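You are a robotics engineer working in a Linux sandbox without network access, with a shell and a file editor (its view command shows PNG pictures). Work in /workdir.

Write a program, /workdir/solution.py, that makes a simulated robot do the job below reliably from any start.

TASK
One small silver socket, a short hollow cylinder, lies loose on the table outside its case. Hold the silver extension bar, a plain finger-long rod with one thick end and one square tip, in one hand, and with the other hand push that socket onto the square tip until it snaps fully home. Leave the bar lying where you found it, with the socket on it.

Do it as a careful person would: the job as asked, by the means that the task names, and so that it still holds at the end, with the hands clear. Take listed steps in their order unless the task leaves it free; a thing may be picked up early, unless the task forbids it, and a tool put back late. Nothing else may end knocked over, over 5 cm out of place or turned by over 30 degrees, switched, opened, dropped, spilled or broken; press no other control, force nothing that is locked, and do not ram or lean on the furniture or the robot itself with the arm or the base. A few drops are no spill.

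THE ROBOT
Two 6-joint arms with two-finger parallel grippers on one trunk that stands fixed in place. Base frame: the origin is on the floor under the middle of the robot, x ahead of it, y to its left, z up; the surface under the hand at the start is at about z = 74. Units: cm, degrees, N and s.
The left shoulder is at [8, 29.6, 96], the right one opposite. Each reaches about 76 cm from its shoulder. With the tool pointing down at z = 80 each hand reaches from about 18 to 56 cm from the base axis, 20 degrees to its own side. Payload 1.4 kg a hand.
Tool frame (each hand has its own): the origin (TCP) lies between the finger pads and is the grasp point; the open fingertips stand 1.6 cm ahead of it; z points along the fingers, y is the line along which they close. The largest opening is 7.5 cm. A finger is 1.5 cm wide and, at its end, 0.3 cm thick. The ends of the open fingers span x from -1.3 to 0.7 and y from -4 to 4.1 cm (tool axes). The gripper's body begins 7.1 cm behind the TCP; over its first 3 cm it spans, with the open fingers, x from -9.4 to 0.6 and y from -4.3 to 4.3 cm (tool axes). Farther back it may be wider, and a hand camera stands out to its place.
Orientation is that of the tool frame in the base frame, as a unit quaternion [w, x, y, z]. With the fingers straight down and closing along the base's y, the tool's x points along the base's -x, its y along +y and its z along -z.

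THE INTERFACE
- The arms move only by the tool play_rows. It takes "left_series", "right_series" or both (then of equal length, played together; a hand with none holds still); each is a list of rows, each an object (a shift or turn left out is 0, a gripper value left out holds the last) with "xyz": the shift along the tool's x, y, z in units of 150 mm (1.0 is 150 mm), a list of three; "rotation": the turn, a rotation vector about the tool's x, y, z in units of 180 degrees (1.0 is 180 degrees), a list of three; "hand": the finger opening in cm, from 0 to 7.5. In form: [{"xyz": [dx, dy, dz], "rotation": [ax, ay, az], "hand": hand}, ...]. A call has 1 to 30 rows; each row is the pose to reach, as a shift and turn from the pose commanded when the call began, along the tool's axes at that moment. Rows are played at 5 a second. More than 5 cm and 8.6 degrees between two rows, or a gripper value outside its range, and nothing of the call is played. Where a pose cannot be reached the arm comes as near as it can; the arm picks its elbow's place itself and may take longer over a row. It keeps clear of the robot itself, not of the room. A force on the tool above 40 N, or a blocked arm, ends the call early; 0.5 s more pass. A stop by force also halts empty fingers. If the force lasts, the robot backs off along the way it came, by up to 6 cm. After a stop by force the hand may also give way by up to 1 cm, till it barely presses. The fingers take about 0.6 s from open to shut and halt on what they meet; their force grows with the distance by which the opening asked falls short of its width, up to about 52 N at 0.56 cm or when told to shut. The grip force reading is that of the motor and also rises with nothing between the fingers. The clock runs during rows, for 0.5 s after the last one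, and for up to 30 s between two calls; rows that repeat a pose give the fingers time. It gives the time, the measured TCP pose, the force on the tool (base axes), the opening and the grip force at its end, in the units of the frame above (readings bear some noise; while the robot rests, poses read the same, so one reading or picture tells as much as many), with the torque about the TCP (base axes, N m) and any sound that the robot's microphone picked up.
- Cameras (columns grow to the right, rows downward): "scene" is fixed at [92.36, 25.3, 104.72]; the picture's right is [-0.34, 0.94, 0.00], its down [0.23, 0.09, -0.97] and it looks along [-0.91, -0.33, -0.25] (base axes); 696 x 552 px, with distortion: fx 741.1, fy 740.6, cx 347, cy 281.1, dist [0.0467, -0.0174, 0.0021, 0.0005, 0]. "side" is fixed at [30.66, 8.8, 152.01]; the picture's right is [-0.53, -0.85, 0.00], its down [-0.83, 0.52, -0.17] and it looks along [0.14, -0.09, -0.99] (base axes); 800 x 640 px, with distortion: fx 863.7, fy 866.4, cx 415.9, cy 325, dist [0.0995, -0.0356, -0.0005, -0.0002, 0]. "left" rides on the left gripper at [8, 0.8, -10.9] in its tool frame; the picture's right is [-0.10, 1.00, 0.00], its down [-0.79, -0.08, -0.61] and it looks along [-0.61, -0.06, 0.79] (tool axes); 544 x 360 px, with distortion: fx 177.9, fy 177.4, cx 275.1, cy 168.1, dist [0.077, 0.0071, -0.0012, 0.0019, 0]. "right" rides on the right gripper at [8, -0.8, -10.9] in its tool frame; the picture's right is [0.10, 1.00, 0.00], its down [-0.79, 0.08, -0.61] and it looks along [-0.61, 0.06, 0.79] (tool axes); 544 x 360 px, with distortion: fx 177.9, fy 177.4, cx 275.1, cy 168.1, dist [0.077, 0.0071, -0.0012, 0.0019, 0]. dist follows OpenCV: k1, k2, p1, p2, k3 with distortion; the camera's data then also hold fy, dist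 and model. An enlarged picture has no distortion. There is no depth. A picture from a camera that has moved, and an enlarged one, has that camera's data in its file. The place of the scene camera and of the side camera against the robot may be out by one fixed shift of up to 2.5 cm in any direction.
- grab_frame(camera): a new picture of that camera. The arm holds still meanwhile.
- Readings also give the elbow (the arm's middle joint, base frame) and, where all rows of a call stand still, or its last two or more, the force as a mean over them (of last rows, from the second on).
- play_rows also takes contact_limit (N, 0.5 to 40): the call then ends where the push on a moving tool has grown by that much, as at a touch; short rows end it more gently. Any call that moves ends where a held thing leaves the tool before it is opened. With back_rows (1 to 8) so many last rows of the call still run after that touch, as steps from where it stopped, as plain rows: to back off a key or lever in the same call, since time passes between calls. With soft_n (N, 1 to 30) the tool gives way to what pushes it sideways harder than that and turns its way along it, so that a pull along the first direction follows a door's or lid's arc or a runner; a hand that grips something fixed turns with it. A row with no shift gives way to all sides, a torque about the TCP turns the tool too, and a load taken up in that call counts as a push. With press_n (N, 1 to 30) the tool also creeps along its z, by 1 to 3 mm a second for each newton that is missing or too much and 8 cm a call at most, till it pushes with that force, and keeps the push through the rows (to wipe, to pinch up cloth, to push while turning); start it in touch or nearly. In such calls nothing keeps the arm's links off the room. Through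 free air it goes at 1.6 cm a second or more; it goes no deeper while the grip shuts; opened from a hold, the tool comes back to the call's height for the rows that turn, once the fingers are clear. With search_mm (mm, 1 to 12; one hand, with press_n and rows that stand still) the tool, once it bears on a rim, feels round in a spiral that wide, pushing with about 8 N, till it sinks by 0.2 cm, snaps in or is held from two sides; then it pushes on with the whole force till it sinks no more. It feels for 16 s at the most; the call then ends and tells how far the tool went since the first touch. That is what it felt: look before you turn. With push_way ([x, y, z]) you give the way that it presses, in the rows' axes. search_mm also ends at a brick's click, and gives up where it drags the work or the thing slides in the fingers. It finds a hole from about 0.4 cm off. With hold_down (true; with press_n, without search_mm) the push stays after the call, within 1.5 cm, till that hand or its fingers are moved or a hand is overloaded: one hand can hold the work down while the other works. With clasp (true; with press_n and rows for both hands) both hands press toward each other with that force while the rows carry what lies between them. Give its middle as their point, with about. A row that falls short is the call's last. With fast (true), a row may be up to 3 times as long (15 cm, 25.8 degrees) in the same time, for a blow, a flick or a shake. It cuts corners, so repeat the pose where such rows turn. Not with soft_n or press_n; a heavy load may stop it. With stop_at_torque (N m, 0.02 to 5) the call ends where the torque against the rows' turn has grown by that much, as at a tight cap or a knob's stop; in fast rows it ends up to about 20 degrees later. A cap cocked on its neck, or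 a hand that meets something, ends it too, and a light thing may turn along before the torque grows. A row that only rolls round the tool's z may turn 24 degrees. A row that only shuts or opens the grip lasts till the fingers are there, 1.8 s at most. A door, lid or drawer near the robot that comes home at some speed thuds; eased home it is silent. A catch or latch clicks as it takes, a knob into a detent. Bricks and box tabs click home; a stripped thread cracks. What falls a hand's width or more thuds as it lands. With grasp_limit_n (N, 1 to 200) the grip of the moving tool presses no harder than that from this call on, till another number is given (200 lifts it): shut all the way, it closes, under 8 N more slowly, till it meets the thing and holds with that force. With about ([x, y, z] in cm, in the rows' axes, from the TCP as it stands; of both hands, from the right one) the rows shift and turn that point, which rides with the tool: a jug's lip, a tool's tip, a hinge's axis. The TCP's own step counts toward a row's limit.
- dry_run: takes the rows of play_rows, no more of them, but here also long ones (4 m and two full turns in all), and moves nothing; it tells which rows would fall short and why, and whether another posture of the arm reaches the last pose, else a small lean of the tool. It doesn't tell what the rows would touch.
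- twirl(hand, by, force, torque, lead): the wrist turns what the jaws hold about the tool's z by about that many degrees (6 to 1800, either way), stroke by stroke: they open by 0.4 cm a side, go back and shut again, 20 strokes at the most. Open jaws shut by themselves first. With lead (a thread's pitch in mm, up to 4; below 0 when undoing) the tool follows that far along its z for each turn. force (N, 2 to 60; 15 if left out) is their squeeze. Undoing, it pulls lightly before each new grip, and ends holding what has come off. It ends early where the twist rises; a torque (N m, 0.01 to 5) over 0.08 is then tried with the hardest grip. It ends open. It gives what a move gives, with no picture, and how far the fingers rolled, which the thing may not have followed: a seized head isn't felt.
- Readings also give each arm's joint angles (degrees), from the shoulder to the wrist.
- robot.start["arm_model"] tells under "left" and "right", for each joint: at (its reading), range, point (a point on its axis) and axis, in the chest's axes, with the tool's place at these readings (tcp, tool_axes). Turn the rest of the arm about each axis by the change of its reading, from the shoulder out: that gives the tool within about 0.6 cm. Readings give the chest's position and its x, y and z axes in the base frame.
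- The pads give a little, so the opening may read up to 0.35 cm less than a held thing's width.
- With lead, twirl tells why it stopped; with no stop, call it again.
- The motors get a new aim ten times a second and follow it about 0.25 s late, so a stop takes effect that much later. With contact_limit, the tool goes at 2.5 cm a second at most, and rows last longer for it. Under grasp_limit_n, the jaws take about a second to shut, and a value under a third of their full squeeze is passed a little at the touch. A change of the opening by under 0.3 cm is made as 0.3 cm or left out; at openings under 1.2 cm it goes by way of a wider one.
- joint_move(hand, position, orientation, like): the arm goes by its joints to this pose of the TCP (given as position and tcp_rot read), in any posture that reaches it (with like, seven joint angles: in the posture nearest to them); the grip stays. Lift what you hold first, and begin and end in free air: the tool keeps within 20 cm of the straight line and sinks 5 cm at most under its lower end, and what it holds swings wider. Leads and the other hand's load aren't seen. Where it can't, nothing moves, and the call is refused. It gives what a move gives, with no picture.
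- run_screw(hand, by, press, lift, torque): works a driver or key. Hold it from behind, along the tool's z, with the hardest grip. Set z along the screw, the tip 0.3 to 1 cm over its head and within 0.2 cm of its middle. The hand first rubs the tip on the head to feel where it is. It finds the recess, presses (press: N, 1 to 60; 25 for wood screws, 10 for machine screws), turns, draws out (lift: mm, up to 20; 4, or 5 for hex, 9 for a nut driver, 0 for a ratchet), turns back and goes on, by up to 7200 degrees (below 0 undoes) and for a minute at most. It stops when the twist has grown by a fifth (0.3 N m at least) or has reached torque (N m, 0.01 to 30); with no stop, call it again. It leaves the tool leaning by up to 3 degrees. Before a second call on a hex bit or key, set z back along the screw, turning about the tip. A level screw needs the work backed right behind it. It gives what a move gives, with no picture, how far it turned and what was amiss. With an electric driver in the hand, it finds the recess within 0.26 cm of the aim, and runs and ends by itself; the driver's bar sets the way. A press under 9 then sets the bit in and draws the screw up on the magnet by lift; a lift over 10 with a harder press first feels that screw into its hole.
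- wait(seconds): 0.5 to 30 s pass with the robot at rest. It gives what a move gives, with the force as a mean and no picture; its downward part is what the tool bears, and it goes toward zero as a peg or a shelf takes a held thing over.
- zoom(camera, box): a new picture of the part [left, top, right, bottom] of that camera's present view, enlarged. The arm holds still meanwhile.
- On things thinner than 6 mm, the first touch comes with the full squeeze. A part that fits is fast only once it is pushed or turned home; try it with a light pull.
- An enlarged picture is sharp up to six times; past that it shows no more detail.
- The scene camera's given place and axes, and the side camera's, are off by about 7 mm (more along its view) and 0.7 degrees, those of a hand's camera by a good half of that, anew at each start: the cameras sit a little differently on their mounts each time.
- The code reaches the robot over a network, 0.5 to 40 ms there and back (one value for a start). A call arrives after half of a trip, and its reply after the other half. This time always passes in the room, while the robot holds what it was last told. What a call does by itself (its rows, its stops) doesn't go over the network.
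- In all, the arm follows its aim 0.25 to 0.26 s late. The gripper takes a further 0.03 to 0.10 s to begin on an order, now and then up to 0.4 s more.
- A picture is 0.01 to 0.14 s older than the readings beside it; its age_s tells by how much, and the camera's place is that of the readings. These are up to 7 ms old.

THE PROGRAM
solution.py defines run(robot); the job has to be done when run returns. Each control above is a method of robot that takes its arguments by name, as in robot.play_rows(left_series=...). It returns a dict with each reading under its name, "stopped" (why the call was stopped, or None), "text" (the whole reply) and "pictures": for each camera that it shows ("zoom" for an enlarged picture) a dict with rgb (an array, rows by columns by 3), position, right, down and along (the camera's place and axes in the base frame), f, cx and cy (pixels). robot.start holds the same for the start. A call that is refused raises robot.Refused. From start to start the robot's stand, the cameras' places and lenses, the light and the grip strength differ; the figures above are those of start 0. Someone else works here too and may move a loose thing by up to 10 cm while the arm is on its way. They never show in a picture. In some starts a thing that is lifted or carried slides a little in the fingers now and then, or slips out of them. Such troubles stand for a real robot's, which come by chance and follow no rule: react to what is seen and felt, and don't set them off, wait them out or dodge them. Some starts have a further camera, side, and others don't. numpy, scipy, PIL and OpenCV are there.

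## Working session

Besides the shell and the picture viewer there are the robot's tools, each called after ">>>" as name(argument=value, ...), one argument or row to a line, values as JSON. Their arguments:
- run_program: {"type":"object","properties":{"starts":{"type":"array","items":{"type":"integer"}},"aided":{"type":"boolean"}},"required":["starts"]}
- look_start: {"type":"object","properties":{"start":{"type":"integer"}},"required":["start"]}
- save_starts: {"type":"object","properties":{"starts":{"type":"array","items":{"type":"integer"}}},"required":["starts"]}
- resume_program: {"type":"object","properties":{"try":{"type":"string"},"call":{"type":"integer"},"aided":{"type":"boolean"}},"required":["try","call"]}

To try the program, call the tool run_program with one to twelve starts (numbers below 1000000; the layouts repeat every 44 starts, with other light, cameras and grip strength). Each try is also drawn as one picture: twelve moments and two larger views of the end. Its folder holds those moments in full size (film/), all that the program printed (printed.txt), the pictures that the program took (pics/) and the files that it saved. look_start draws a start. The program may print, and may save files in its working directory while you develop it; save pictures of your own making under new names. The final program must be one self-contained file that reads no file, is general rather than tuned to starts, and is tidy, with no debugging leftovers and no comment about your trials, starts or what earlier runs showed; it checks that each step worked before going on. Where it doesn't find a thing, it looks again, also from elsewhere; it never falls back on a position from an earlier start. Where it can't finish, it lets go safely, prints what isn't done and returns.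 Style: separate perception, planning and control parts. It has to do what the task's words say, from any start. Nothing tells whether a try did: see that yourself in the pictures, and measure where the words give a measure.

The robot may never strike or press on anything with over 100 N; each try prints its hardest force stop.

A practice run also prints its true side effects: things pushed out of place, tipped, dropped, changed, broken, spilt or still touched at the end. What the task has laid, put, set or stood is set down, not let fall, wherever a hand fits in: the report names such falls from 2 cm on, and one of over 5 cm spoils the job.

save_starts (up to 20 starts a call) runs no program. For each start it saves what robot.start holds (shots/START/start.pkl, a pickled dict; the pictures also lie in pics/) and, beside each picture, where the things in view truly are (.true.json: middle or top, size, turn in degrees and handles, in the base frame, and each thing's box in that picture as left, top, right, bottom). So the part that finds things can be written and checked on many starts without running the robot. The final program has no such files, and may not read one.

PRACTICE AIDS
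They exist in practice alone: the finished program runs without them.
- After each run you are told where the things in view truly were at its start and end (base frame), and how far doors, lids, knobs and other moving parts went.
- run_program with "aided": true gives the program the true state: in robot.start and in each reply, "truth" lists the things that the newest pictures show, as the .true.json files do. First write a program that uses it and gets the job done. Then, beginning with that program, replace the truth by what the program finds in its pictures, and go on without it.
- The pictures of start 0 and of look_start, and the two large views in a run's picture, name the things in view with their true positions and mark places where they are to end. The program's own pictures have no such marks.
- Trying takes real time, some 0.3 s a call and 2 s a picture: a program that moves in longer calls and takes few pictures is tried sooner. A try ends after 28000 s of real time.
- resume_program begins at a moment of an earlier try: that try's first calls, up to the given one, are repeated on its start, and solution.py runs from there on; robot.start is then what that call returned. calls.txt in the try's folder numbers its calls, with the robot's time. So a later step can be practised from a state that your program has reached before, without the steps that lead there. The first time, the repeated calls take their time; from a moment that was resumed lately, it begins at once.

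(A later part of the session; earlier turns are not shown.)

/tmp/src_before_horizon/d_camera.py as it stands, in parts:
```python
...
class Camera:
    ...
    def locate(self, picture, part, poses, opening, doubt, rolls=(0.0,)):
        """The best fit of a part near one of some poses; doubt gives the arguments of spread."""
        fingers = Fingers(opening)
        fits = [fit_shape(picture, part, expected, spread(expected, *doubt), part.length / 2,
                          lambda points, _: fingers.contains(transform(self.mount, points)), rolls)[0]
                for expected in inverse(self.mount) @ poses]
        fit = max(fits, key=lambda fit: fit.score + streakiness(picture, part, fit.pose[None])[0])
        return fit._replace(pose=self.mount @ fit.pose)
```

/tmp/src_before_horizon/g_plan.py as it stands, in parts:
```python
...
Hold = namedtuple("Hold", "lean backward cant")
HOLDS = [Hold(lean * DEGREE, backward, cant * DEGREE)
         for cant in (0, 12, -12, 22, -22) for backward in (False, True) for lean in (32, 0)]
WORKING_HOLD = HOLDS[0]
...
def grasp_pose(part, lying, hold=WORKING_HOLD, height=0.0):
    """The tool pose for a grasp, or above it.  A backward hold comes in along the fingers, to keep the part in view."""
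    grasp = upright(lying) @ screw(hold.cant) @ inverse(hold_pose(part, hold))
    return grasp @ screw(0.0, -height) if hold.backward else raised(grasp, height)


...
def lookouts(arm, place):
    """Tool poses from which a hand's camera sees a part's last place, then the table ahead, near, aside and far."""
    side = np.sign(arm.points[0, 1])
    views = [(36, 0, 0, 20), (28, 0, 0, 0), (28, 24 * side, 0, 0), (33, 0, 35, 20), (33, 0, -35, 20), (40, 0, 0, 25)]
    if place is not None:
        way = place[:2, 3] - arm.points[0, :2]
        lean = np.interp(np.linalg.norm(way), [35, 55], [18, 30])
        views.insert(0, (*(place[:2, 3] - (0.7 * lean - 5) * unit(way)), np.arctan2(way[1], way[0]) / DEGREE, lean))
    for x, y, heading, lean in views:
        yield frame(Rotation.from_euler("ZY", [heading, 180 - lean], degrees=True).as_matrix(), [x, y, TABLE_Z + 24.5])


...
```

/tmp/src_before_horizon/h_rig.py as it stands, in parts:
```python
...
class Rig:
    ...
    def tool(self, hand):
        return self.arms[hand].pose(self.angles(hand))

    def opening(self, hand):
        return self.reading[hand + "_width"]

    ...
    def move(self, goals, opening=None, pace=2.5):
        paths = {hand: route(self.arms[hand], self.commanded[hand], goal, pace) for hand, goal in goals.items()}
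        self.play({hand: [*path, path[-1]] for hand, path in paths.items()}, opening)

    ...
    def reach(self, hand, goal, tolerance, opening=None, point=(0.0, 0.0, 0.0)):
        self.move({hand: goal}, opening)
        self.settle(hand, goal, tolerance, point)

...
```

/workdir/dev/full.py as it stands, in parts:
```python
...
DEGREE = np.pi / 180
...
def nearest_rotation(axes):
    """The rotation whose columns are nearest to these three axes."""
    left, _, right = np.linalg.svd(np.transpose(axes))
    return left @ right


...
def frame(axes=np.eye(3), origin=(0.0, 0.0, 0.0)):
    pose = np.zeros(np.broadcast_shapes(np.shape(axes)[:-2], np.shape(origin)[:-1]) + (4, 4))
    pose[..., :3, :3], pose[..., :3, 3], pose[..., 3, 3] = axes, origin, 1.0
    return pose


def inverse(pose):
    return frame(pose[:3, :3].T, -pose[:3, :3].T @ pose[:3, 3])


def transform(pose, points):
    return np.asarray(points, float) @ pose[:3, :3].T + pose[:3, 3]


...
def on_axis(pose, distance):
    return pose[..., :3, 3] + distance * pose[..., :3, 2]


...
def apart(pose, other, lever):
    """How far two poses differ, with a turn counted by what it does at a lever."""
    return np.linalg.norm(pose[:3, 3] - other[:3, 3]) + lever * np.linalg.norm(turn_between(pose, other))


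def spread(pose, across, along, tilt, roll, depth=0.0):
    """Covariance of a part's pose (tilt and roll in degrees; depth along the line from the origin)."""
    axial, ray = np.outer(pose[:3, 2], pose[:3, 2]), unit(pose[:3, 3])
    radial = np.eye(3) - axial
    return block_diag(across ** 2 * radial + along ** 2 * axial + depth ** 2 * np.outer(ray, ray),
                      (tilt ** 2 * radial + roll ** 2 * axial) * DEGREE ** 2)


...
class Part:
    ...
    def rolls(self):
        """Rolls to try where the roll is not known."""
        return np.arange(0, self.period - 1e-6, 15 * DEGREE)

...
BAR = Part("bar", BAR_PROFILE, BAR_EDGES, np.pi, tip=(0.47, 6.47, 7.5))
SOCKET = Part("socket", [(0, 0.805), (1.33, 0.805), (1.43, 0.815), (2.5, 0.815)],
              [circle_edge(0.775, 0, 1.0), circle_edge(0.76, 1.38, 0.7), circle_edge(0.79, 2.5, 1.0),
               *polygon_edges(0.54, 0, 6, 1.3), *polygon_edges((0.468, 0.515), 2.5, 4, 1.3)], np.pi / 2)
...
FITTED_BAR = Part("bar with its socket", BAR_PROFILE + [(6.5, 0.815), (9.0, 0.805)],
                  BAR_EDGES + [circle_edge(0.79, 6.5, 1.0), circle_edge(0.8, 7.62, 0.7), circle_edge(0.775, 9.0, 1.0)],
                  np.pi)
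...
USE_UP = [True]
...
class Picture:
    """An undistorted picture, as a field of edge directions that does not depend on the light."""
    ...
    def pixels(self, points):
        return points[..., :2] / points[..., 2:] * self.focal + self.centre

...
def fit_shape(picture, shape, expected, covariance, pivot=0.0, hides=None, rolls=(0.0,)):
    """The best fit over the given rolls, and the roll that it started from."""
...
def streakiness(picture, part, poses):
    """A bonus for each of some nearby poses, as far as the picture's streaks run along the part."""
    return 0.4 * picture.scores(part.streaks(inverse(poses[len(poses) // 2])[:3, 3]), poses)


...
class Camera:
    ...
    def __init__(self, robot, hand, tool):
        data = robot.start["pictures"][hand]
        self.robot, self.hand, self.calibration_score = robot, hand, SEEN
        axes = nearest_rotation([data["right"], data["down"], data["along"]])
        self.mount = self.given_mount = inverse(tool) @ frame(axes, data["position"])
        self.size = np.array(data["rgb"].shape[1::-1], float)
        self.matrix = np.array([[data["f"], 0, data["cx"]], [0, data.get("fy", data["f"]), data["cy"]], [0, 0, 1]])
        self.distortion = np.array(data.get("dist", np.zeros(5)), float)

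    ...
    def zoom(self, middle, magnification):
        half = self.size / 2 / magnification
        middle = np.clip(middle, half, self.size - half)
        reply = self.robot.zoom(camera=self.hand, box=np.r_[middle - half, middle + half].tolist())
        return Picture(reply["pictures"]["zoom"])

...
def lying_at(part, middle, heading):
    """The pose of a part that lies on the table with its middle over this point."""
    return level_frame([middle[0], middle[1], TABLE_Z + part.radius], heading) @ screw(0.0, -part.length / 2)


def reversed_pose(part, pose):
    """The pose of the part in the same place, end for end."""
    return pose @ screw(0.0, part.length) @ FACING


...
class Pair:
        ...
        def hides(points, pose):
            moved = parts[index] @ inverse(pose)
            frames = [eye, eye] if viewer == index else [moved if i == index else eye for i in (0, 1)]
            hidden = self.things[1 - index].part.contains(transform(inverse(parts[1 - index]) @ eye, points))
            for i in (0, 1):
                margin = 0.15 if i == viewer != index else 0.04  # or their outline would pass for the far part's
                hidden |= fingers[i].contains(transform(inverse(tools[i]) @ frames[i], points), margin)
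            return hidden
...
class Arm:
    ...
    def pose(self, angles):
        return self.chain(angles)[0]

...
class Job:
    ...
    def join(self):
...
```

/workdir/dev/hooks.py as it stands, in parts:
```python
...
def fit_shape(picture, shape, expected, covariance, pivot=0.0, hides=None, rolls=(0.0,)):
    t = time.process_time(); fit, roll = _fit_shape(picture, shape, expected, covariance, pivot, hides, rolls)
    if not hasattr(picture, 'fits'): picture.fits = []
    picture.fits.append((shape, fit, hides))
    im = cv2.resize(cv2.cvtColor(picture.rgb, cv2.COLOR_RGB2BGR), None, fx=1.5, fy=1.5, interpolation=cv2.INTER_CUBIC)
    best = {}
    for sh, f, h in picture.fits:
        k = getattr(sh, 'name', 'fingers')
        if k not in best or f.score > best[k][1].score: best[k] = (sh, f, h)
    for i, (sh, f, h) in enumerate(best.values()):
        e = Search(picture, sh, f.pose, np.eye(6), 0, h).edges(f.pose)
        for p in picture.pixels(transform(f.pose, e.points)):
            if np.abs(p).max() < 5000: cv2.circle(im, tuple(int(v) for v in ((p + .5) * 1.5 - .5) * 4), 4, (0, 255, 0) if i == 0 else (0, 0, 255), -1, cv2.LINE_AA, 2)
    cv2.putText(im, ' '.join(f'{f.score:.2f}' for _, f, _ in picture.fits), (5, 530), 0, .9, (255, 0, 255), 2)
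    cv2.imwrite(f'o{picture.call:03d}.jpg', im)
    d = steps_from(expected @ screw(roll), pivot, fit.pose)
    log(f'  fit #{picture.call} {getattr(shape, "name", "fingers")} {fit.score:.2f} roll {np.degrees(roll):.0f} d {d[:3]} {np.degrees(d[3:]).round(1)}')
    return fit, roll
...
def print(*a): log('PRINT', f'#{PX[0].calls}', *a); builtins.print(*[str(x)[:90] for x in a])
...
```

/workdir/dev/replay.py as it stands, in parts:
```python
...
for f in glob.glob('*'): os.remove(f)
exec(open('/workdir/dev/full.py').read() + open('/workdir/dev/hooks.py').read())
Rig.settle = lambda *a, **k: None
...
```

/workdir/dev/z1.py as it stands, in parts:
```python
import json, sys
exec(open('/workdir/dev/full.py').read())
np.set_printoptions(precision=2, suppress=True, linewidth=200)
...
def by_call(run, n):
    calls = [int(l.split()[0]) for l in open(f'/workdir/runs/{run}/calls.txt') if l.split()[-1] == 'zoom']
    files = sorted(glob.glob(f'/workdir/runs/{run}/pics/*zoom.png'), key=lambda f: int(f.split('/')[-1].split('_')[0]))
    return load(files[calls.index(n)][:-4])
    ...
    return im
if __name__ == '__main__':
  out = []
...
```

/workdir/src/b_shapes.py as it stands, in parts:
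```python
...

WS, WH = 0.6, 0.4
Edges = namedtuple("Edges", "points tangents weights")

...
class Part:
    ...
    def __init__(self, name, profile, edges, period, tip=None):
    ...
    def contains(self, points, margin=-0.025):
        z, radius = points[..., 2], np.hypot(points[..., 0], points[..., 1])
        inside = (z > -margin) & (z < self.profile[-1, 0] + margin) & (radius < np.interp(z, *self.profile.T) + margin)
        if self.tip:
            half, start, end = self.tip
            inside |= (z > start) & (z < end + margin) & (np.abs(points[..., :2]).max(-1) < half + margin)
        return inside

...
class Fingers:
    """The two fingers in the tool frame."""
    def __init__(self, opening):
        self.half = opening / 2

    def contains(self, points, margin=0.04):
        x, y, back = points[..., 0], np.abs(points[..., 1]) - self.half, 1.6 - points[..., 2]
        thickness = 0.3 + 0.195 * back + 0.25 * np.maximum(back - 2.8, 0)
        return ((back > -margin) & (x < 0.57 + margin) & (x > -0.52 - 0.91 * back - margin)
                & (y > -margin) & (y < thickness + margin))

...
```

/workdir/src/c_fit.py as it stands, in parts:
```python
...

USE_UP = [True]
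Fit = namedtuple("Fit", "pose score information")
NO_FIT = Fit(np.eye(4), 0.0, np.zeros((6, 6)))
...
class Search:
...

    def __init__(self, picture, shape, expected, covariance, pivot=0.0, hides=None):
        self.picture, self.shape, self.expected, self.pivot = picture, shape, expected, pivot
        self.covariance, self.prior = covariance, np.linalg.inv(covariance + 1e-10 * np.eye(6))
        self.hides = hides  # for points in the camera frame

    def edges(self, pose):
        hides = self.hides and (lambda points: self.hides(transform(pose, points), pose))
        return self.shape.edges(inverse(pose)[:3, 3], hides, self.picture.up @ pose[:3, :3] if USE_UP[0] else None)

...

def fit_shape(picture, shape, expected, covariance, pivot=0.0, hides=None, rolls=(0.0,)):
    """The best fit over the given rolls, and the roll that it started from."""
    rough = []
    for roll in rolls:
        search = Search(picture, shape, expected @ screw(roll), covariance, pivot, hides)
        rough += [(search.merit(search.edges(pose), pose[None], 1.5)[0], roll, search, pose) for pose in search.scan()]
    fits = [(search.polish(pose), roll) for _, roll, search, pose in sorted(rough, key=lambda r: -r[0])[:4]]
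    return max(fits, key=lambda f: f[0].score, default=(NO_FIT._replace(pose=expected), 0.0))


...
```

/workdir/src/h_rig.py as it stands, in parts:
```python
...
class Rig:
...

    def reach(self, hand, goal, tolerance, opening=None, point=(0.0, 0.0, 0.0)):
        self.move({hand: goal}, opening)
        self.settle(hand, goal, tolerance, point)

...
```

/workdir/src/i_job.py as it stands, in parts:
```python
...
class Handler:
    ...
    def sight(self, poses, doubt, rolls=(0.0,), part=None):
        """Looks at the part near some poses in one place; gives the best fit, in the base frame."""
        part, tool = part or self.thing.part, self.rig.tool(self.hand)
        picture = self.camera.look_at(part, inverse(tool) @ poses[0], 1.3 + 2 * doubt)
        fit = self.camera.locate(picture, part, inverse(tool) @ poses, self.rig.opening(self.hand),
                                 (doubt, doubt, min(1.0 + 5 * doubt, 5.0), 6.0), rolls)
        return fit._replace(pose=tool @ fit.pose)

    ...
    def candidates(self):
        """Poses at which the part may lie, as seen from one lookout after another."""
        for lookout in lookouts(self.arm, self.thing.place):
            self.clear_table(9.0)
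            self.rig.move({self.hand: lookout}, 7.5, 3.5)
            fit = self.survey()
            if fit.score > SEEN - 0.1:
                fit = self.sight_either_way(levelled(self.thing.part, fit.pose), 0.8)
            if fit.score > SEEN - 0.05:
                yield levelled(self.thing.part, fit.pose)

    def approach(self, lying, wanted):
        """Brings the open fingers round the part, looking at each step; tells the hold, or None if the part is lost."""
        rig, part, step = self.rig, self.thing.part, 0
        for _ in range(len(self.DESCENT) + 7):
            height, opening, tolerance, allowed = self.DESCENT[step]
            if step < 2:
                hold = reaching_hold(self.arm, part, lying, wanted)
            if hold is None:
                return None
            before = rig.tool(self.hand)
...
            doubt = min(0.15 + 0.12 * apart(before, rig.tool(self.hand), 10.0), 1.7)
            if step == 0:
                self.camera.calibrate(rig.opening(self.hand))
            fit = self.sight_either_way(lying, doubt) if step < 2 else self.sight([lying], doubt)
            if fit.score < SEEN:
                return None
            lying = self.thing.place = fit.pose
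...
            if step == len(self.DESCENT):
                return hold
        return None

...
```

```bash
cd /workdir; cat > dev/z2.py <<'E'
"""offline test of the fits of lying parts: z2.py WS WH (WH=0: no horizon)"""
import json, sys, glob, re, pickle, os, ast, multiprocessing
os.environ['OMP_NUM_THREADS'] = os.environ['OPENBLAS_NUM_THREADS'] = '1'
exec(open('/workdir/dev/full.py').read()); cv2.setNumThreads(1)
def load(f):
    j = json.load(open(f + '.json')); j['rgb'] = cv2.imread(f + '.png')[..., ::-1].copy()
    return Picture(j), frame(nearest_rotation([j['right'], j['down'], j['along']]), j['position'])
def cases():
    out = []
    for d in sorted(glob.glob('/workdir/runs/03[123]_*')):
        calls = [int(l.split()[0]) for l in open(d + '/calls.txt') if l.split()[-1] == 'zoom']
        files = sorted(glob.glob(d + '/pics/*zoom.png'), key=lambda f: int(f.split('/')[-1].split('_')[0]))
        fits, truth, known = {}, {}, {}
        for l in open(d + '/log.txt'):
            m = re.match(r'  truth #(\d+) t=\S+ (.*)', l)
            if m:
                for t in ast.literal_eval(m.group(2)): known[t[0]] = t
                truth[int(m.group(1))] = dict(known)
            m = re.match(r'  fit #(\d+) (bar with its socket|bar|socket) ([-\d.]+)', l)
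            if m: fits.setdefault(int(m.group(1)), []).append(m.group(2))
        seen = {}
        for n, names in fits.items():
            if n not in truth or len(set(names)) > 1 or len(names) != 2: continue
            t = truth[n].get('10 ' if names[0] == 'socket' else 'ext')
            if not t or abs(t[1][2] - 74.75) > 0.1 or abs(t[3] - 91) > 2: continue
            key = (names[0], tuple(t[1])); seen[key] = seen.get(key, 0) + 1
            if seen[key] <= (3 if '031' in d else 6): out.append((d[14:], n, files[calls.index(n)][:-4], names[0], t))
    return out
def one(case):
    global RANDOM
    RANDOM = np.random.default_rng(1)
    run, n, f, name, t = case; part = {p.name: p for p in (BAR, SOCKET, FITTED_BAR)}[name]
    pic, eye = load(f); lying = lying_at(part, t[1], (t[2] - 90) * DEGREE); fits = []
    middle = transform(inverse(eye), on_axis(lying, part.length / 2))
    if middle[2] < 3 or np.abs(pic.pixels(middle) - [272, 180]).max() > 300: return None
    for e in inverse(eye) @ np.array([lying, reversed_pose(part, lying)]):
        fits.append(fit_shape(pic, part, e, spread(e, 1.7, 1.7, 5, 6), part.length / 2, None, part.rolls())[0])
    fits.sort(key=lambda fit: -fit.score - streakiness(pic, part, fit.pose[None])[0]); fit = fits[0]
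    return dict(case=case, pose=fit.pose, score=fit.score, second=fits[1].score, dist=np.linalg.norm(middle), dd=np.linalg.norm(on_axis(fit.pose, part.length / 2)) - np.linalg.norm(middle),
                axis=(eye @ fit.pose)[:3, 2])
if __name__ == '__main__':
    WS, WH = float(sys.argv[1]), float(sys.argv[2]); USE_UP[0] = WH > 0
    C = cases(); print(len(C))
    with multiprocessing.Pool(2) as p: R = p.map(one, C, 2)
    pickle.dump(R, open(f'/tmp/z2_{sys.argv[1]}_{sys.argv[2]}.pkl', 'wb'))
E
time python3 dev/z2.py 0.6 0
```

```text
368
real	7m14.160s
user	13m16.667s
sys	0m46.669s
```

```bash
cd /workdir; cat > dev/z3.py <<'E'
import sys, pickle, numpy as np
V = sys.argv[1:]; R = [pickle.load(open(f'/tmp/z2_{v}.pkl', 'rb')) for v in V]
rows = [r for r in zip(*R) if r[0] and max(x['score'] for x in r) > 0.3]
print(len(rows))
for name in ('bar', 'socket', 'bar with its socket'):
    S = [r for r in rows if r[0]['case'][3] == name]
    for k, v in enumerate(V):
        s = np.array([r[k]['score'] for r in S]); m = s - [r[k]['second'] for r in S]; dd = np.array([r[k]['dd'] for r in S])
        print(name, v, len(S), 'score', np.percentile(s, [2, 10, 50, 90]).round(2), 'margin', np.percentile(m, [2, 10, 50]).round(2), 'dd', np.percentile(dd, [2, 10, 50, 90, 98]).round(1))
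for r in rows:
    dd = [x['dd'] for x in r]
    if np.ptp(dd) > 0.6 or min(r[0]['axis'] @ x['axis'] for x in r) < 0.9:
        print(r[0]['case'][0], r[0]['case'][1], r[0]['case'][3][:8], round(r[0]['dist']), ' | '.join(f"{x['score']:.2f} {x['dd']:+.1f} {'R' if x['axis'] @ r[0]['axis'] < 0 else ' '}" for x in r))
E
time python3 dev/z2.py 0.6 0.4; python3 dev/z3.py 0.6_0 0.6_0.4
```

```text
368
324
bar 0.6_0 175 score [0.33 0.41 0.54 0.67] margin [-0.02  0.04  0.15] dd [-0.8 -0.4  0.4  1.5  3.5]
bar 0.6_0.4 175 score [0.34 0.42 0.52 0.63] margin [0.01 0.06 0.14] dd [-0.8 -0.3  0.4  1.3  3.2]
socket 0.6_0 119 score [0.35 0.37 0.44 0.57] margin [0.04 0.05 0.09] dd [-1.3 -0.7 -0.1  0.7  1. ]
socket 0.6_0.4 119 score [0.35 0.39 0.45 0.56] margin [0.02 0.05 0.08] dd [-1.2 -0.7 -0.1  0.5  1. ]
bar with its socket 0.6_0 30 score [0.34 0.37 0.42 0.57] margin [-0.02  0.02  0.07] dd [-0.   0.5  1.   1.7  3.7]
bar with its socket 0.6_0.4 30 score [0.36 0.38 0.43 0.52] margin [-0.01  0.02  0.06] dd [0.2 0.6 1.  1.7 2.2]
032_start39 52 bar 39 0.36 -0.1   | 0.51 +0.7 R
032_start39 55 bar 18 0.41 +0.7   | 0.39 +1.5  
032_start39 96 bar 39 0.30 -0.6   | 0.34 +0.8 R
032_start39 133 bar 39 0.36 +2.5   | 0.36 +0.7  
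032_start39 155 bar 38 0.39 +1.1   | 0.44 +0.8 R
032_start42 57 socket 20 0.42 -0.5   | 0.42 -1.2  
032_start42 103 bar 43 0.41 -2.3   | 0.58 +0.8  
032_start42 161 bar 38 0.41 +4.2   | 0.43 +1.7  
032_start43 8 bar 43 0.42 +3.1   | 0.50 +0.0  
032_start44 128 bar 38 0.44 +1.4   | 0.45 +0.6  
032_start44 131 bar 18 0.41 +1.5   | 0.43 +0.5  
033_start41 101 socket 38 0.34 +0.4   | 0.33 +0.5 R
033_start44 312 bar with 38 0.37 +1.3   | 0.39 +1.9 R
033_start44 318 bar with 23 0.37 +4.8   | 0.43 +1.2 R
033_start45 127 bar 15 0.48 +1.7   | 0.48 -0.2  
033_start45 233 bar 20 0.48 +1.7   | 0.45 -0.1  
033_start46 103 bar 37 0.39 -1.1   | 0.46 +2.6  
033_start5 57 bar 43 0.40 +2.5   | 0.40 -0.4  
033_start5 60 bar 20 0.51 +0.7   | 0.44 -0.1  
033_start6 146 bar 23 0.31 +0.8   | 0.30 +1.6  
033_start6 231 bar 38 0.38 -0.8   | 0.45 +1.4  
033_start8 8 bar 39 0.44 +0.1   | 0.42 -1.0 R
033_start8 68 bar 24 0.38 +1.8   | 0.41 +2.8  
real	9m30.620s
user	17m19.370s
sys	1m19.955s
```

```bash
cd /workdir; timeout 575 python3 dev/z2.py 0.4 0.3; ls /tmp/z2_*
```

```text
368
/tmp/z2_0.4_0.3.pkl
/tmp/z2_0.6_0.4.pkl
/tmp/z2_0.6_0.pkl
```

```bash
cd /workdir; python3 dev/z3.py 0.6_0 0.6_0.4 0.4_0.3
```

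```text
324
bar 0.6_0 175 score [0.33 0.41 0.54 0.67] margin [-0.02  0.04  0.15] dd [-0.8 -0.4  0.4  1.5  3.5]
bar 0.6_0.4 175 score [0.34 0.42 0.52 0.63] margin [0.01 0.06 0.14] dd [-0.8 -0.3  0.4  1.3  3.2]
bar 0.4_0.3 175 score [0.33 0.41 0.51 0.63] margin [0.03 0.06 0.14] dd [-0.8 -0.3  0.4  1.2  2.9]
socket 0.6_0 119 score [0.35 0.37 0.44 0.57] margin [0.04 0.05 0.09] dd [-1.3 -0.7 -0.1  0.7  1. ]
socket 0.6_0.4 119 score [0.35 0.39 0.45 0.56] margin [0.02 0.05 0.08] dd [-1.2 -0.7 -0.1  0.5  1. ]
socket 0.4_0.3 119 score [0.34 0.39 0.44 0.56] margin [0.02 0.05 0.09] dd [-1.3 -0.7 -0.1  0.5  0.9]
bar with its socket 0.6_0 30 score [0.34 0.37 0.42 0.57] margin [-0.02  0.02  0.07] dd [-0.   0.5  1.   1.7  3.7]
bar with its socket 0.6_0.4 30 score [0.36 0.38 0.43 0.52] margin [-0.01  0.02  0.06] dd [0.2 0.6 1.  1.7 2.2]
bar with its socket 0.4_0.3 30 score [0.33 0.36 0.4  0.52] margin [-0.02  0.02  0.07] dd [-0.1  0.5  1.   1.6  2.2]
032_start39 52 bar 39 0.36 -0.1   | 0.51 +0.7 R | 0.45 +0.7 R
032_start39 55 bar 18 0.41 +0.7   | 0.39 +1.5   | 0.40 +0.8  
032_start39 96 bar 39 0.30 -0.6   | 0.34 +0.8 R | 0.48 +1.0 R
032_start39 133 bar 39 0.36 +2.5   | 0.36 +0.7   | 0.34 +2.1  
032_start39 155 bar 38 0.39 +1.1   | 0.44 +0.8 R | 0.39 +0.8 R
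032_start42 57 socket 20 0.42 -0.5   | 0.42 -1.2   | 0.42 -0.6  
032_start42 103 bar 43 0.41 -2.3   | 0.58 +0.8   | 0.54 +0.8  
032_start42 161 bar 38 0.41 +4.2   | 0.43 +1.7   | 0.41 +1.5  
032_start43 8 bar 43 0.42 +3.1   | 0.50 +0.0   | 0.47 -0.0  
032_start43 314 bar with 34 0.34 +0.4   | 0.37 +0.6   | 0.31 +0.4 R
032_start44 68 bar 18 0.29 +2.4   | 0.32 +2.0   | 0.38 +1.7 R
032_start44 128 bar 38 0.44 +1.4   | 0.45 +0.6   | 0.43 +1.7  
032_start44 131 bar 18 0.41 +1.5   | 0.43 +0.5   | 0.41 +0.5  
032_start44 314 bar with 35 0.41 -0.4   | 0.43 +0.2   | 0.41 -0.5  
033_start41 101 socket 38 0.34 +0.4   | 0.33 +0.5 R | 0.30 +0.4  
033_start44 312 bar with 38 0.37 +1.3   | 0.39 +1.9 R | 0.38 +1.4  
033_start44 318 bar with 23 0.37 +4.8   | 0.43 +1.2 R | 0.40 +1.3 R
033_start45 127 bar 15 0.48 +1.7   | 0.48 -0.2   | 0.48 -0.2  
033_start45 233 bar 20 0.48 +1.7   | 0.45 -0.1   | 0.45 -0.2  
033_start46 103 bar 37 0.39 -1.1   | 0.46 +2.6   | 0.43 +2.6  
033_start47 70 socket 23 0.52 -0.6   | 0.48 -0.6   | 0.48 -1.3  
033_start5 57 bar 43 0.40 +2.5   | 0.40 -0.4   | 0.38 -0.4  
033_start5 60 bar 20 0.51 +0.7   | 0.44 -0.1   | 0.47 +0.7  
033_start6 75 bar 38 0.45 +3.7   | 0.42 +3.8   | 0.41 +1.0  
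033_start6 146 bar 23 0.31 +0.8   | 0.30 +1.6   | 0.34 +1.5  
033_start6 231 bar 38 0.38 -0.8   | 0.45 +1.4   | 0.44 +1.0  
033_start6 276 socket 41 0.35 +1.3   | 0.35 +1.1   | 0.34 +0.2  
033_start8 8 bar 39 0.44 +0.1   | 0.42 -1.0 R | 0.49 +0.1  
033_start8 68 bar 24 0.38 +1.8   | 0.41 +2.8   | 0.40 +2.3  
```

```bash
cd /workdir; python3 - <<'E'
def sub(f,a,b):
    s=open(f).read(); assert s.count(a)==1,(f,a,s.count(a)); open(f,'w').write(s.replace(a,b))
b='src/b_shapes.py'; c='src/c_fit.py'; d='src/d_camera.py'; g='src/g_plan.py'; h='src/h_rig.py'; i='src/i_job.py'
sub(b,'WS, WH = 0.6, 0.4\n',''); sub(b,', WS)',', 0.6)'); sub(b,', WH)',', 0.4)')
sub(c,'USE_UP = [True]\n','')
sub(c,'''    def __init__(self, picture, shape, expected, covariance, pivot=0.0, hides=None):''','''    def __init__(self, picture, shape, expected, covariance, pivot, hides, horizon):''')
sub(c,'''        self.hides = hides  # for points in the camera frame
''','''        self.hides = hides  # for points in the camera frame
        self.horizon = horizon  # whether the shape is free to mirror the table's horizon
''')
sub(c,'if USE_UP[0] else','if self.horizon else')
sub(c,'pivot=0.0, hides=None, rolls=(0.0,)):','pivot=0.0, hides=None, rolls=(0.0,), horizon=False):')
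sub(c,'covariance, pivot, hides)\n        rough','covariance, pivot, hides, horizon)\n        rough')
sub(d,'''        fingers = Fingers(opening)
        fits = [fit_shape(picture, part, expected, spread(expected, *doubt), part.length / 2,
                          lambda points, _: fingers.contains(transform(self.mount, points)), rolls)[0]
                for expected in inverse(self.mount) @ poses]
''','''        def hides(points, _):
            return Fingers(opening).contains(transform(self.mount, points))

        fits = [fit_shape(picture, part, expected, spread(expected, *doubt), part.length / 2, hides, rolls, True)[0]
                for expected in inverse(self.mount) @ poses]
''')
sub(g,'''HOLDS = [Hold(lean * DEGREE, backward, cant * DEGREE)
         for cant in (0, 12, -12, 22, -22) for backward in (False, True) for lean in (32, 0)]''',
'''HOLDS = [Hold(lean * DEGREE, backward, cant * DEGREE) for cant in (0, 12, -12, 22, -22)
         for lean, backward in ((32, False), (0, False), (0, True), (16, True), (32, True))]''')
sub(g,'[35, 55], [18, 30])','[22, 35, 55], [0, 18, 30])')
sub(h,'''    def reach(self, hand, goal, tolerance, opening=None, point=(0.0, 0.0, 0.0)):
        self.move({hand: goal}, opening)''','''    def reach(self, hand, goal, tolerance, opening=None, pace=2.5, point=(0.0, 0.0, 0.0)):
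        self.move({hand: goal}, opening, pace)''')
sub(i,'''        fit = self.camera.locate(picture, part, inverse(tool) @ poses, self.rig.opening(self.hand),
                                 (doubt, doubt, min(1.0 + 5 * doubt, 5.0), 6.0), rolls)
        return''','''        fit = NO_FIT
        for depth in (0.0, 1.2):  # a weak fit may be one at a wrong distance, on the reflections inside the outline
            wider = self.camera.locate(picture, part, inverse(tool) @ poses, self.rig.opening(self.hand),
                                       (doubt, doubt, min(1.0 + 5 * (doubt + depth), 5.0), 6.0, depth), rolls)
            fit = wider if wider.score > fit.score + 0.04 else fit
            if fit.score > 0.5:
                break
        return''')
sub(i,'''        for lookout in lookouts(self.arm, self.thing.place):
''','''        place, self.thing.place = self.thing.place, None
        for lookout in lookouts(self.arm, place):
''')
sub(i,'''        for _ in range(len(self.DESCENT) + 7):
''','''        for tries in range(len(self.DESCENT) + 7):
''')
sub(i,'''            rig.reach(self.hand, grasp_pose(part, lying, hold, height), tolerance, opening)''',
'''            rig.reach(self.hand, grasp_pose(part, lying, hold, height), tolerance, opening, 0.4 + 0.25 * height)''')
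sub(i,'''            step += apart(rig.tool(self.hand), grasp_pose(part, lying, hold, height), 4.0) < allowed
''','''            miss = apart(rig.tool(self.hand), grasp_pose(part, lying, hold, height), 4.0)
            step += miss < allowed + 0.1 * (tries - step)  # the table may keep a fingertip from going lower
''')
hk='dev/hooks.py'
sub(hk,'hides=None, rolls=(0.0,)):\n    t = time','hides=None, rolls=(0.0,), horizon=False):\n    t = time')
sub(hk,'pivot, hides, rolls)\n','pivot, hides, rolls, horizon)\n')
sub(hk,'np.eye(6), 0, h)','np.eye(6), 0, h, False)')
E
dev/build.sh; grep -n "thing.place\|\.place" src/i_job.py; for f in runs/03[123]_*/log.txt; do awk '/^put_back/{p=1} p&&/^  fit/{a=b; b=$0} END{}{ if ($0 ~ /^take_stock/ && a ~ /bar with/ && b !~ /bar with/ && b ~ /bar/) {split(a,x," "); split(b,y," "); printf "%s/%s  ", x[7], y[4]; a=""} }' $f; done; echo
```

```text
69:        place, self.thing.place = self.thing.place, None
96:            lying = self.thing.place = fit.pose
109:        roll = roll_in_hand(inverse(self.rig.tool(self.hand)) @ thing.place)
117:            thing.place = self.rig.tool(self.hand) @ thing.held
127:        fit = self.sight([thing.place], 0.35, np.radians([-15, 0, 15]))
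140:        thing.held, thing.hold, thing.place = None, None, lying
248:                self.home, self.home_hold = thing.place, thing.hold
273:                socket_handler.lay_down(lying_at(SOCKET, socket.place[:2, 3], heading_of(socket.place)))
0.59/0.60  0.59/0.59  0.54/0.54  0.55/0.56  0.62/0.64  0.62/0.60  0.57/0.61  0.62/0.61  0.60/0.60  0.54/0.57  0.52/0.55  0.56/0.56  0.58/0.56  0.55/0.57  0.55/0.54  0.60/0.61  0.54/0.56  0.52/0.55  0.52/0.56  0.50/0.55  0.57/0.56  0.41/0.42  0.56/0.57  0.58/0.58  0.55/0.53  0.30/0.34  0.52/0.52  0.57/0.60  
```

```bash
cd /workdir && wc -l src/*.py && cat src/i_job.py
```

```text
  123 src/a_geometry.py
  131 src/b_shapes.py
  142 src/c_fit.py
   55 src/d_camera.py
   57 src/e_search.py
  157 src/f_pair.py
  233 src/g_plan.py
  119 src/h_rig.py
  336 src/i_job.py
 1353 total
# ======================================================================================
# Control: finding, taking and laying down
# ======================================================================================

class Handler:
    """What one hand does with one part."""

    # Height over the grasp, opening, tolerance of the move, and the miss that still lets the hand go on.
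    DESCENT = ((9.0, 7.5, 3.0, 4.0), (5.0, 5.5, 0.6, 2.0), (2.5, 4.0, 0.2, 1.0),
               (1.0, 3.4, 0.15, 0.7), (0.3, 3.0, 0.08, 0.5), (0.0, 3.0, 0.08, 0.45))

    def __init__(self, rig, camera, thing):
        self.rig, self.camera, self.thing = rig, camera, thing
        self.hand, self.arm = thing.hand, rig.arms[thing.hand]

    def rise(self, height):
        goal = raised(self.rig.tool(self.hand), height)
        self.rig.move({self.hand: goal}, pace=1.2)
        self.rig.settle(self.hand, goal, 1.2, tries=2)

    def back_off(self, distance):
        """Draws the hand back along the axis of its part."""
        tool = self.rig.commanded[self.hand]
        self.rig.move({self.hand: shifted(tool, -distance * (tool @ hold_pose(self.thing.part))[:3, 2])}, pace=1.2)

    def clear_table(self, height):
        shortfall = TABLE_Z + 1.3 + height - self.rig.tool(self.hand)[2, 3]
        if shortfall > 2.0:
            self.rise(shortfall)

    def stand_by(self):
        height = 14.0 if self.thing.held is None else CARRY_HEIGHT
        goal = waiting_pose(self.hand, height)
        if apart(self.rig.commanded[self.hand], goal, 10.0) > 2.0:
            self.clear_table(min(height, 9.0))
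            self.rig.move({self.hand: goal})

    def sight(self, poses, doubt, rolls=(0.0,), part=None):
        """Looks at the part near some poses in one place; gives the best fit, in the base frame."""
        part, tool = part or self.thing.part, self.rig.tool(self.hand)
        picture = self.camera.look_at(part, inverse(tool) @ poses[0], 1.3 + 2 * doubt)
        fit = NO_FIT
        for depth in (0.0, 1.2):  # a weak fit may be one at a wrong distance, on the reflections inside the outline
            wider = self.camera.locate(picture, part, inverse(tool) @ poses, self.rig.opening(self.hand),
                                       (doubt, doubt, min(1.0 + 5 * (doubt + depth), 5.0), 6.0, depth), rolls)
            fit = wider if wider.score > fit.score + 0.04 else fit
            if fit.score > 0.5:
                break
        return fit._replace(pose=tool @ fit.pose)

    def sight_either_way(self, lying, doubt):
        part = self.thing.part
        return self.sight([lying, reversed_pose(part, lying)], doubt, part.rolls())

    def survey(self):
        """The likeliest fit of the part in the camera's present view of the table, in the base frame."""
        camera, part, tool, opening = self.camera, self.thing.part, self.rig.tool(self.hand), self.rig.opening(self.hand)
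        camera.calibrate(opening)
        eye, fits = tool @ camera.mount, []
        for spot in glinting_spots(camera.zoom([camera.matrix[0, 2], 0.0], 2.5), eye, part):
            picture = camera.zoom(*camera.framing(transform(inverse(tool), [spot]), part.length / 2 + 1.5))
            fits.append(camera.locate(picture, part, inverse(tool) @ rough_poses(picture, eye, part, spot),
                                      opening, (0.2, 0.25, 5.0, 10.0, 1.8), part.rolls()[::2]))
        fit = max(fits, key=lambda fit: fit.score, default=NO_FIT)
        return fit._replace(pose=tool @ fit.pose)

    def candidates(self):
        """Poses at which the part may lie, as seen from one lookout after another."""
        place, self.thing.place = self.thing.place, None
        for lookout in lookouts(self.arm, place):
            self.clear_table(9.0)
            self.rig.move({self.hand: lookout}, 7.5, 3.5)
            fit = self.survey()
            if fit.score > SEEN - 0.1:
                fit = self.sight_either_way(levelled(self.thing.part, fit.pose), 0.8)
            if fit.score > SEEN - 0.05:
                yield levelled(self.thing.part, fit.pose)

    def approach(self, lying, wanted):
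        """Brings the open fingers round the part, looking at each step; tells the hold, or None if the part is lost."""
        rig, part, step = self.rig, self.thing.part, 0
        for tries in range(len(self.DESCENT) + 7):
            height, opening, tolerance, allowed = self.DESCENT[step]
            if step < 2:
                hold = reaching_hold(self.arm, part, lying, wanted)
            if hold is None:
                return None
            before = rig.tool(self.hand)
            rig.reach(self.hand, grasp_pose(part, lying, hold, height), tolerance, opening, 0.4 + 0.25 * height)
            doubt = min(0.15 + 0.12 * apart(before, rig.tool(self.hand), 10.0), 1.7)
            if step == 0:
                self.camera.calibrate(rig.opening(self.hand))
            fit = self.sight_either_way(lying, doubt) if step < 2 else self.sight([lying], doubt)
            if fit.score < SEEN:
                return None
            lying = self.thing.place = fit.pose
            miss = apart(rig.tool(self.hand), grasp_pose(part, lying, hold, height), 4.0)
            step += miss < allowed + 0.1 * (tries - step)  # the table may keep a fingertip from going lower
            if step == len(self.DESCENT):
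                return hold
        return None

    def take(self, wanted):
        """Finds the part and shuts the fingers on it."""
        thing = self.thing
        thing.hold = next(filter(None, (self.approach(lying, wanted) for lying in self.candidates())), None)
        if thing.hold is None:
            raise Setback(f"the {thing.part.name} was not found within reach")
        roll = roll_in_hand(inverse(self.rig.tool(self.hand)) @ thing.place)
        thing.held = hold_pose(thing.part, thing.hold) @ screw(roll)
        self.rig.grip(self.hand, 0.0, 6)

    def has_lost_it(self):
        """Notes where the held part is, and whether the fingers have shut on nothing."""
        thing = self.thing
        if thing.held is not None:
            thing.place = self.rig.tool(self.hand) @ thing.held
            if self.rig.opening(self.hand) < thing.part.radius:
                thing.held = thing.hold = None
        return thing.held is None

    def check_hold(self):
        """Measures how the part lies in the fingers."""
        thing = self.thing
        if self.has_lost_it():
            raise Setback(f"the {thing.part.name} is not in the fingers")
        fit = self.sight([thing.place], 0.35, np.radians([-15, 0, 15]))
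        if fit.score > SEEN:
            thing.held = inverse(self.rig.tool(self.hand)) @ fit.pose
        if fit.score < SEEN or (thing.hold and apart(unrolled(thing.held), hold_pose(thing.part, thing.hold), 2.0) > 1.0):
            thing.hold = None

    def lay_down(self, lying):
        thing, hand = self.thing, self.hand
        goal = release_pose(thing, lying)
        self.clear_table(CARRY_HEIGHT)
        self.rig.move({hand: raised(goal, CARRY_HEIGHT)})
        self.rig.reach(hand, raised(goal, 1.2), 0.15)
        self.rig.lower(hand, 1.2)
        thing.held, thing.hold, thing.place = None, None, lying
        for opening in (1.9, 2.4, 3.2):
            self.rig.grip(hand, opening, 3)
        self.rise(5.5)


# ======================================================================================
# Control: joining the parts
# ======================================================================================

class Joiner:
    """What both hands do together."""

    PRELOAD, OFFSET, TILT = 2.5, 0.32, 8.5  # of the tip as it lands on the socket: N, cm and degrees
    SWEEPS = (((2.3, 0.3), 0.0), ((0.6, 2.3), 0.0), ((2.3, 1.0), 3.0), ((1.0, 2.3), -3.0), ((1.2, 1.2), 0.0))

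    def __init__(self, rig, cameras, bar, socket):
        self.rig, self.cameras, self.bar, self.socket = rig, cameras, bar, socket
        self.pair = self.pressing = None

    def meet(self):
        """Brings the hands into each other's view, twisted so that the two squares agree."""
        rig, bar, socket = self.rig, self.bar, self.socket
        for _ in range(3):
            meeting = Meeting(rig.arms, bar, socket)
            distant = meeting.tools(16.0, meeting.ASIDE)
            for hand in sorted(HANDS, key=lambda hand: SIDE[hand] * rig.commanded[hand][1, 3]):
                rig.move({hand: distant[hand]})
            rig.move(meeting.tools(5.0, meeting.ASIDE))
            self.pair = Pair(rig, self.cameras, bar, socket)
            self.pair.look(HEX_ROLLS)
            if abs(Meeting.twist_for(bar, socket) - meeting.twist) < 10 * DEGREE:
                return
            rig.move(distant)
        raise Setback("the roll of the squares is not clear")

    def line_up(self):
        """Brings the socket's square hole in front of the tip."""
        socket = self.socket
        for gap, tolerance, drift in ((4.0, 0.4, 0.6), (1.5, 0.2, 0.15)):
            self.rig.reach(socket.hand, self.pair.socket_tool(gap), tolerance, point=on_axis(socket.held, SOCKET.length))
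            self.pair.loosen_skew(drift, 3 * drift)
            self.pair.look()
        self.pressing = Pressing(self.rig, self.pair)

    def press(self, *legs):
        self.rig.play(self.pressing.paths(*legs))
        return self.pair.misfit()

    def land(self):
        """Sets the tip down tilted and off centre, so that one corner dips into the hole; gives the gap then read."""
        stance = {"offset": self.OFFSET, "tilt": self.TILT}
        for _ in range(7):
            misfit = self.press(touch(6, gap=1.5, **stance), touch(5, **stance), touch(4, self.PRELOAD, **stance))
            if misfit[:2].min() > 0.09 and misfit[:2].max() < 0.62:
                return misfit[2]
            self.pressing.trim[3:5] += 0.85 * (self.OFFSET - misfit[:2])
        raise Setback("the tip could not be set on the socket")

    def engage(self):
        """Slides the dipped corner to the hole's corner, straightens up, and tries whether the tip goes deeper."""
        rim = self.land()
        misfit = self.press(*[touch(4, self.PRELOAD, side, tilt=self.TILT, roll=roll) for side, roll in self.SWEEPS])
        if np.abs(misfit[:2]).max() < 0.4:
            misfit = self.press(touch(10, 3.5, (1.0, 1.0)), touch(3, 5.0), touch(3, 8.0), touch(1, 8.0))
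            if misfit[2] < rim - 0.5 and np.abs(misfit[:2]).max() < 0.45:
                return
        self.press(touch(8, gap=1.5))
        raise Setback("the tip did not find the hole")

    def press_home(self):
        """Presses till the socket snaps, and tries it with a light pull."""
        for force in (24.0, 30.0):
            pressed = self.press(touch(10, force), touch(4, force), touch(9, self.PRELOAD), touch(2, self.PRELOAD))[2]
            if self.rig.snapped:
                break
        self.rig.snapped = self.press(touch(4, -4.0), touch(1, -4.0))[2] < pressed + 1.3
        if not self.rig.snapped:
            raise Setback("the socket did not snap home")
        self.press(touch(4, 1.0), touch(2))


# ======================================================================================
# Control: the job
# ======================================================================================

class Job:
    TRIES = 16

    def __init__(self, robot):
        self.rig = Rig(robot)
        self.cameras = {hand: Camera(robot, hand, self.rig.reported(hand)) for hand in HANDS}
        self.bar, self.socket = Thing(BAR, "left"), Thing(SOCKET, "right")
        self.handlers = {thing.hand: Handler(self.rig, self.cameras[thing.hand], thing)
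                         for thing in (self.bar, self.socket)}
        self.home = self.home_hold = None

    def fetch(self, thing, wanted):
        """Gets a part into its hand with the wanted hold, by way of a handier place if need be."""
        handler = self.handlers[thing.hand]
        for _ in range(3):
            if thing.hold == wanted:
                return
            self.handlers[OTHER[thing.hand]].stand_by()
            if thing.held is not None:
                handler.lay_down(handy_place(handler.arm, thing, wanted))
            handler.take(wanted)
            if thing is self.bar and self.home is None:
                self.home, self.home_hold = thing.place, thing.hold
            handler.rise(CARRY_HEIGHT)
            handler.check_hold()
        if thing.hold != wanted:
            raise Setback(f"the {thing.part.name} is not held well")

    def join(self):
        self.fetch(self.bar, WORKING_HOLD)
        self.fetch(self.socket, WORKING_HOLD)
        joiner = Joiner(self.rig, self.cameras, self.bar, self.socket)
        joiner.meet()
        joiner.line_up()
        joiner.engage()
        joiner.press_home()

    def take_stock(self):
        """Finds out what the hands hold, leaves a fitted socket to the bar, and takes the hands apart."""
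        rig, bar, socket = self.rig, self.bar, self.socket
        bar_handler, socket_handler = self.handlers[bar.hand], self.handlers[socket.hand]
        bar.part = FITTED_BAR if rig.snapped else BAR
        bar_is_loose, socket_is_loose = bar_handler.has_lost_it(), socket_handler.has_lost_it()
        if rig.snapped and not socket_is_loose:
            if bar_is_loose:
                bar_handler.back_off(4.0)
                bar_handler.stand_by()
                socket_handler.lay_down(lying_at(SOCKET, socket.place[:2, 3], heading_of(socket.place)))
            else:
                socket.held = socket.hold = None
                rig.grip(socket.hand, 4.0, 5)
        if apart(*map(rig.tool, HANDS), 0.0) < 14.0:
            socket_handler.back_off(5.0)
        for handler in self.handlers.values():
            if handler.thing.held is not None:
                handler.check_hold()

    def put_back(self):
        """Lays the bar where it was found, and looks whether it lies there with the socket on it."""
        bar, handler = self.bar, self.handlers[self.bar.hand]
        self.fetch(bar, self.home_hold)
        self.handlers[self.socket.hand].stand_by()
        handler.lay_down(self.home)
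        fitted, bare = (handler.sight([self.home], 1.0, BAR.rolls(), part) for part in (FITTED_BAR, BAR))
        if bare.score > max(fitted.score + 0.05, SEEN):
            self.rig.snapped = False
            raise Setback("the socket has come off the bar")
        if fitted.score < SEEN or apart(upright(fitted.pose), upright(self.home), 5.0) > 2.5:
            raise Setback("the bar does not lie where it was found")

    def let_go(self):
        """Lays down whatever is still held, and takes both hands clear."""
        for thing in (self.socket, self.bar):
            handler = self.handlers[thing.hand]
            if not handler.has_lost_it():
                self.handlers[OTHER[thing.hand]].stand_by()
                at_home = thing is self.bar and thing.hold == self.home_hold
                handler.lay_down(self.home if at_home else handy_place(handler.arm, thing, WORKING_HOLD))
        for handler in self.handlers.values():
            handler.stand_by()

    def work(self):
        self.take_stock()
        if not self.rig.snapped:
            self.join()
            self.take_stock()
        self.put_back()


def persist(steps, tries):
    """Runs the steps till they get through, and tells whether they did."""
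    for _ in range(tries):
        try:
            for step in steps:
                step()
            return True
        except Setback as setback:
            print("Setback:", setback)
    return False


def run(robot):
    job = Job(robot)
    done = persist([job.work], Job.TRIES)
    persist([job.take_stock, job.let_go], 4)
    if done:
        print("The socket is on the bar, and the bar lies where it was found.")
    elif job.rig.snapped:
        print("Not done: the socket is on the bar, but the bar was not seen back in its place.")
    else:
        print("Not done: the socket is not on the bar.")
```

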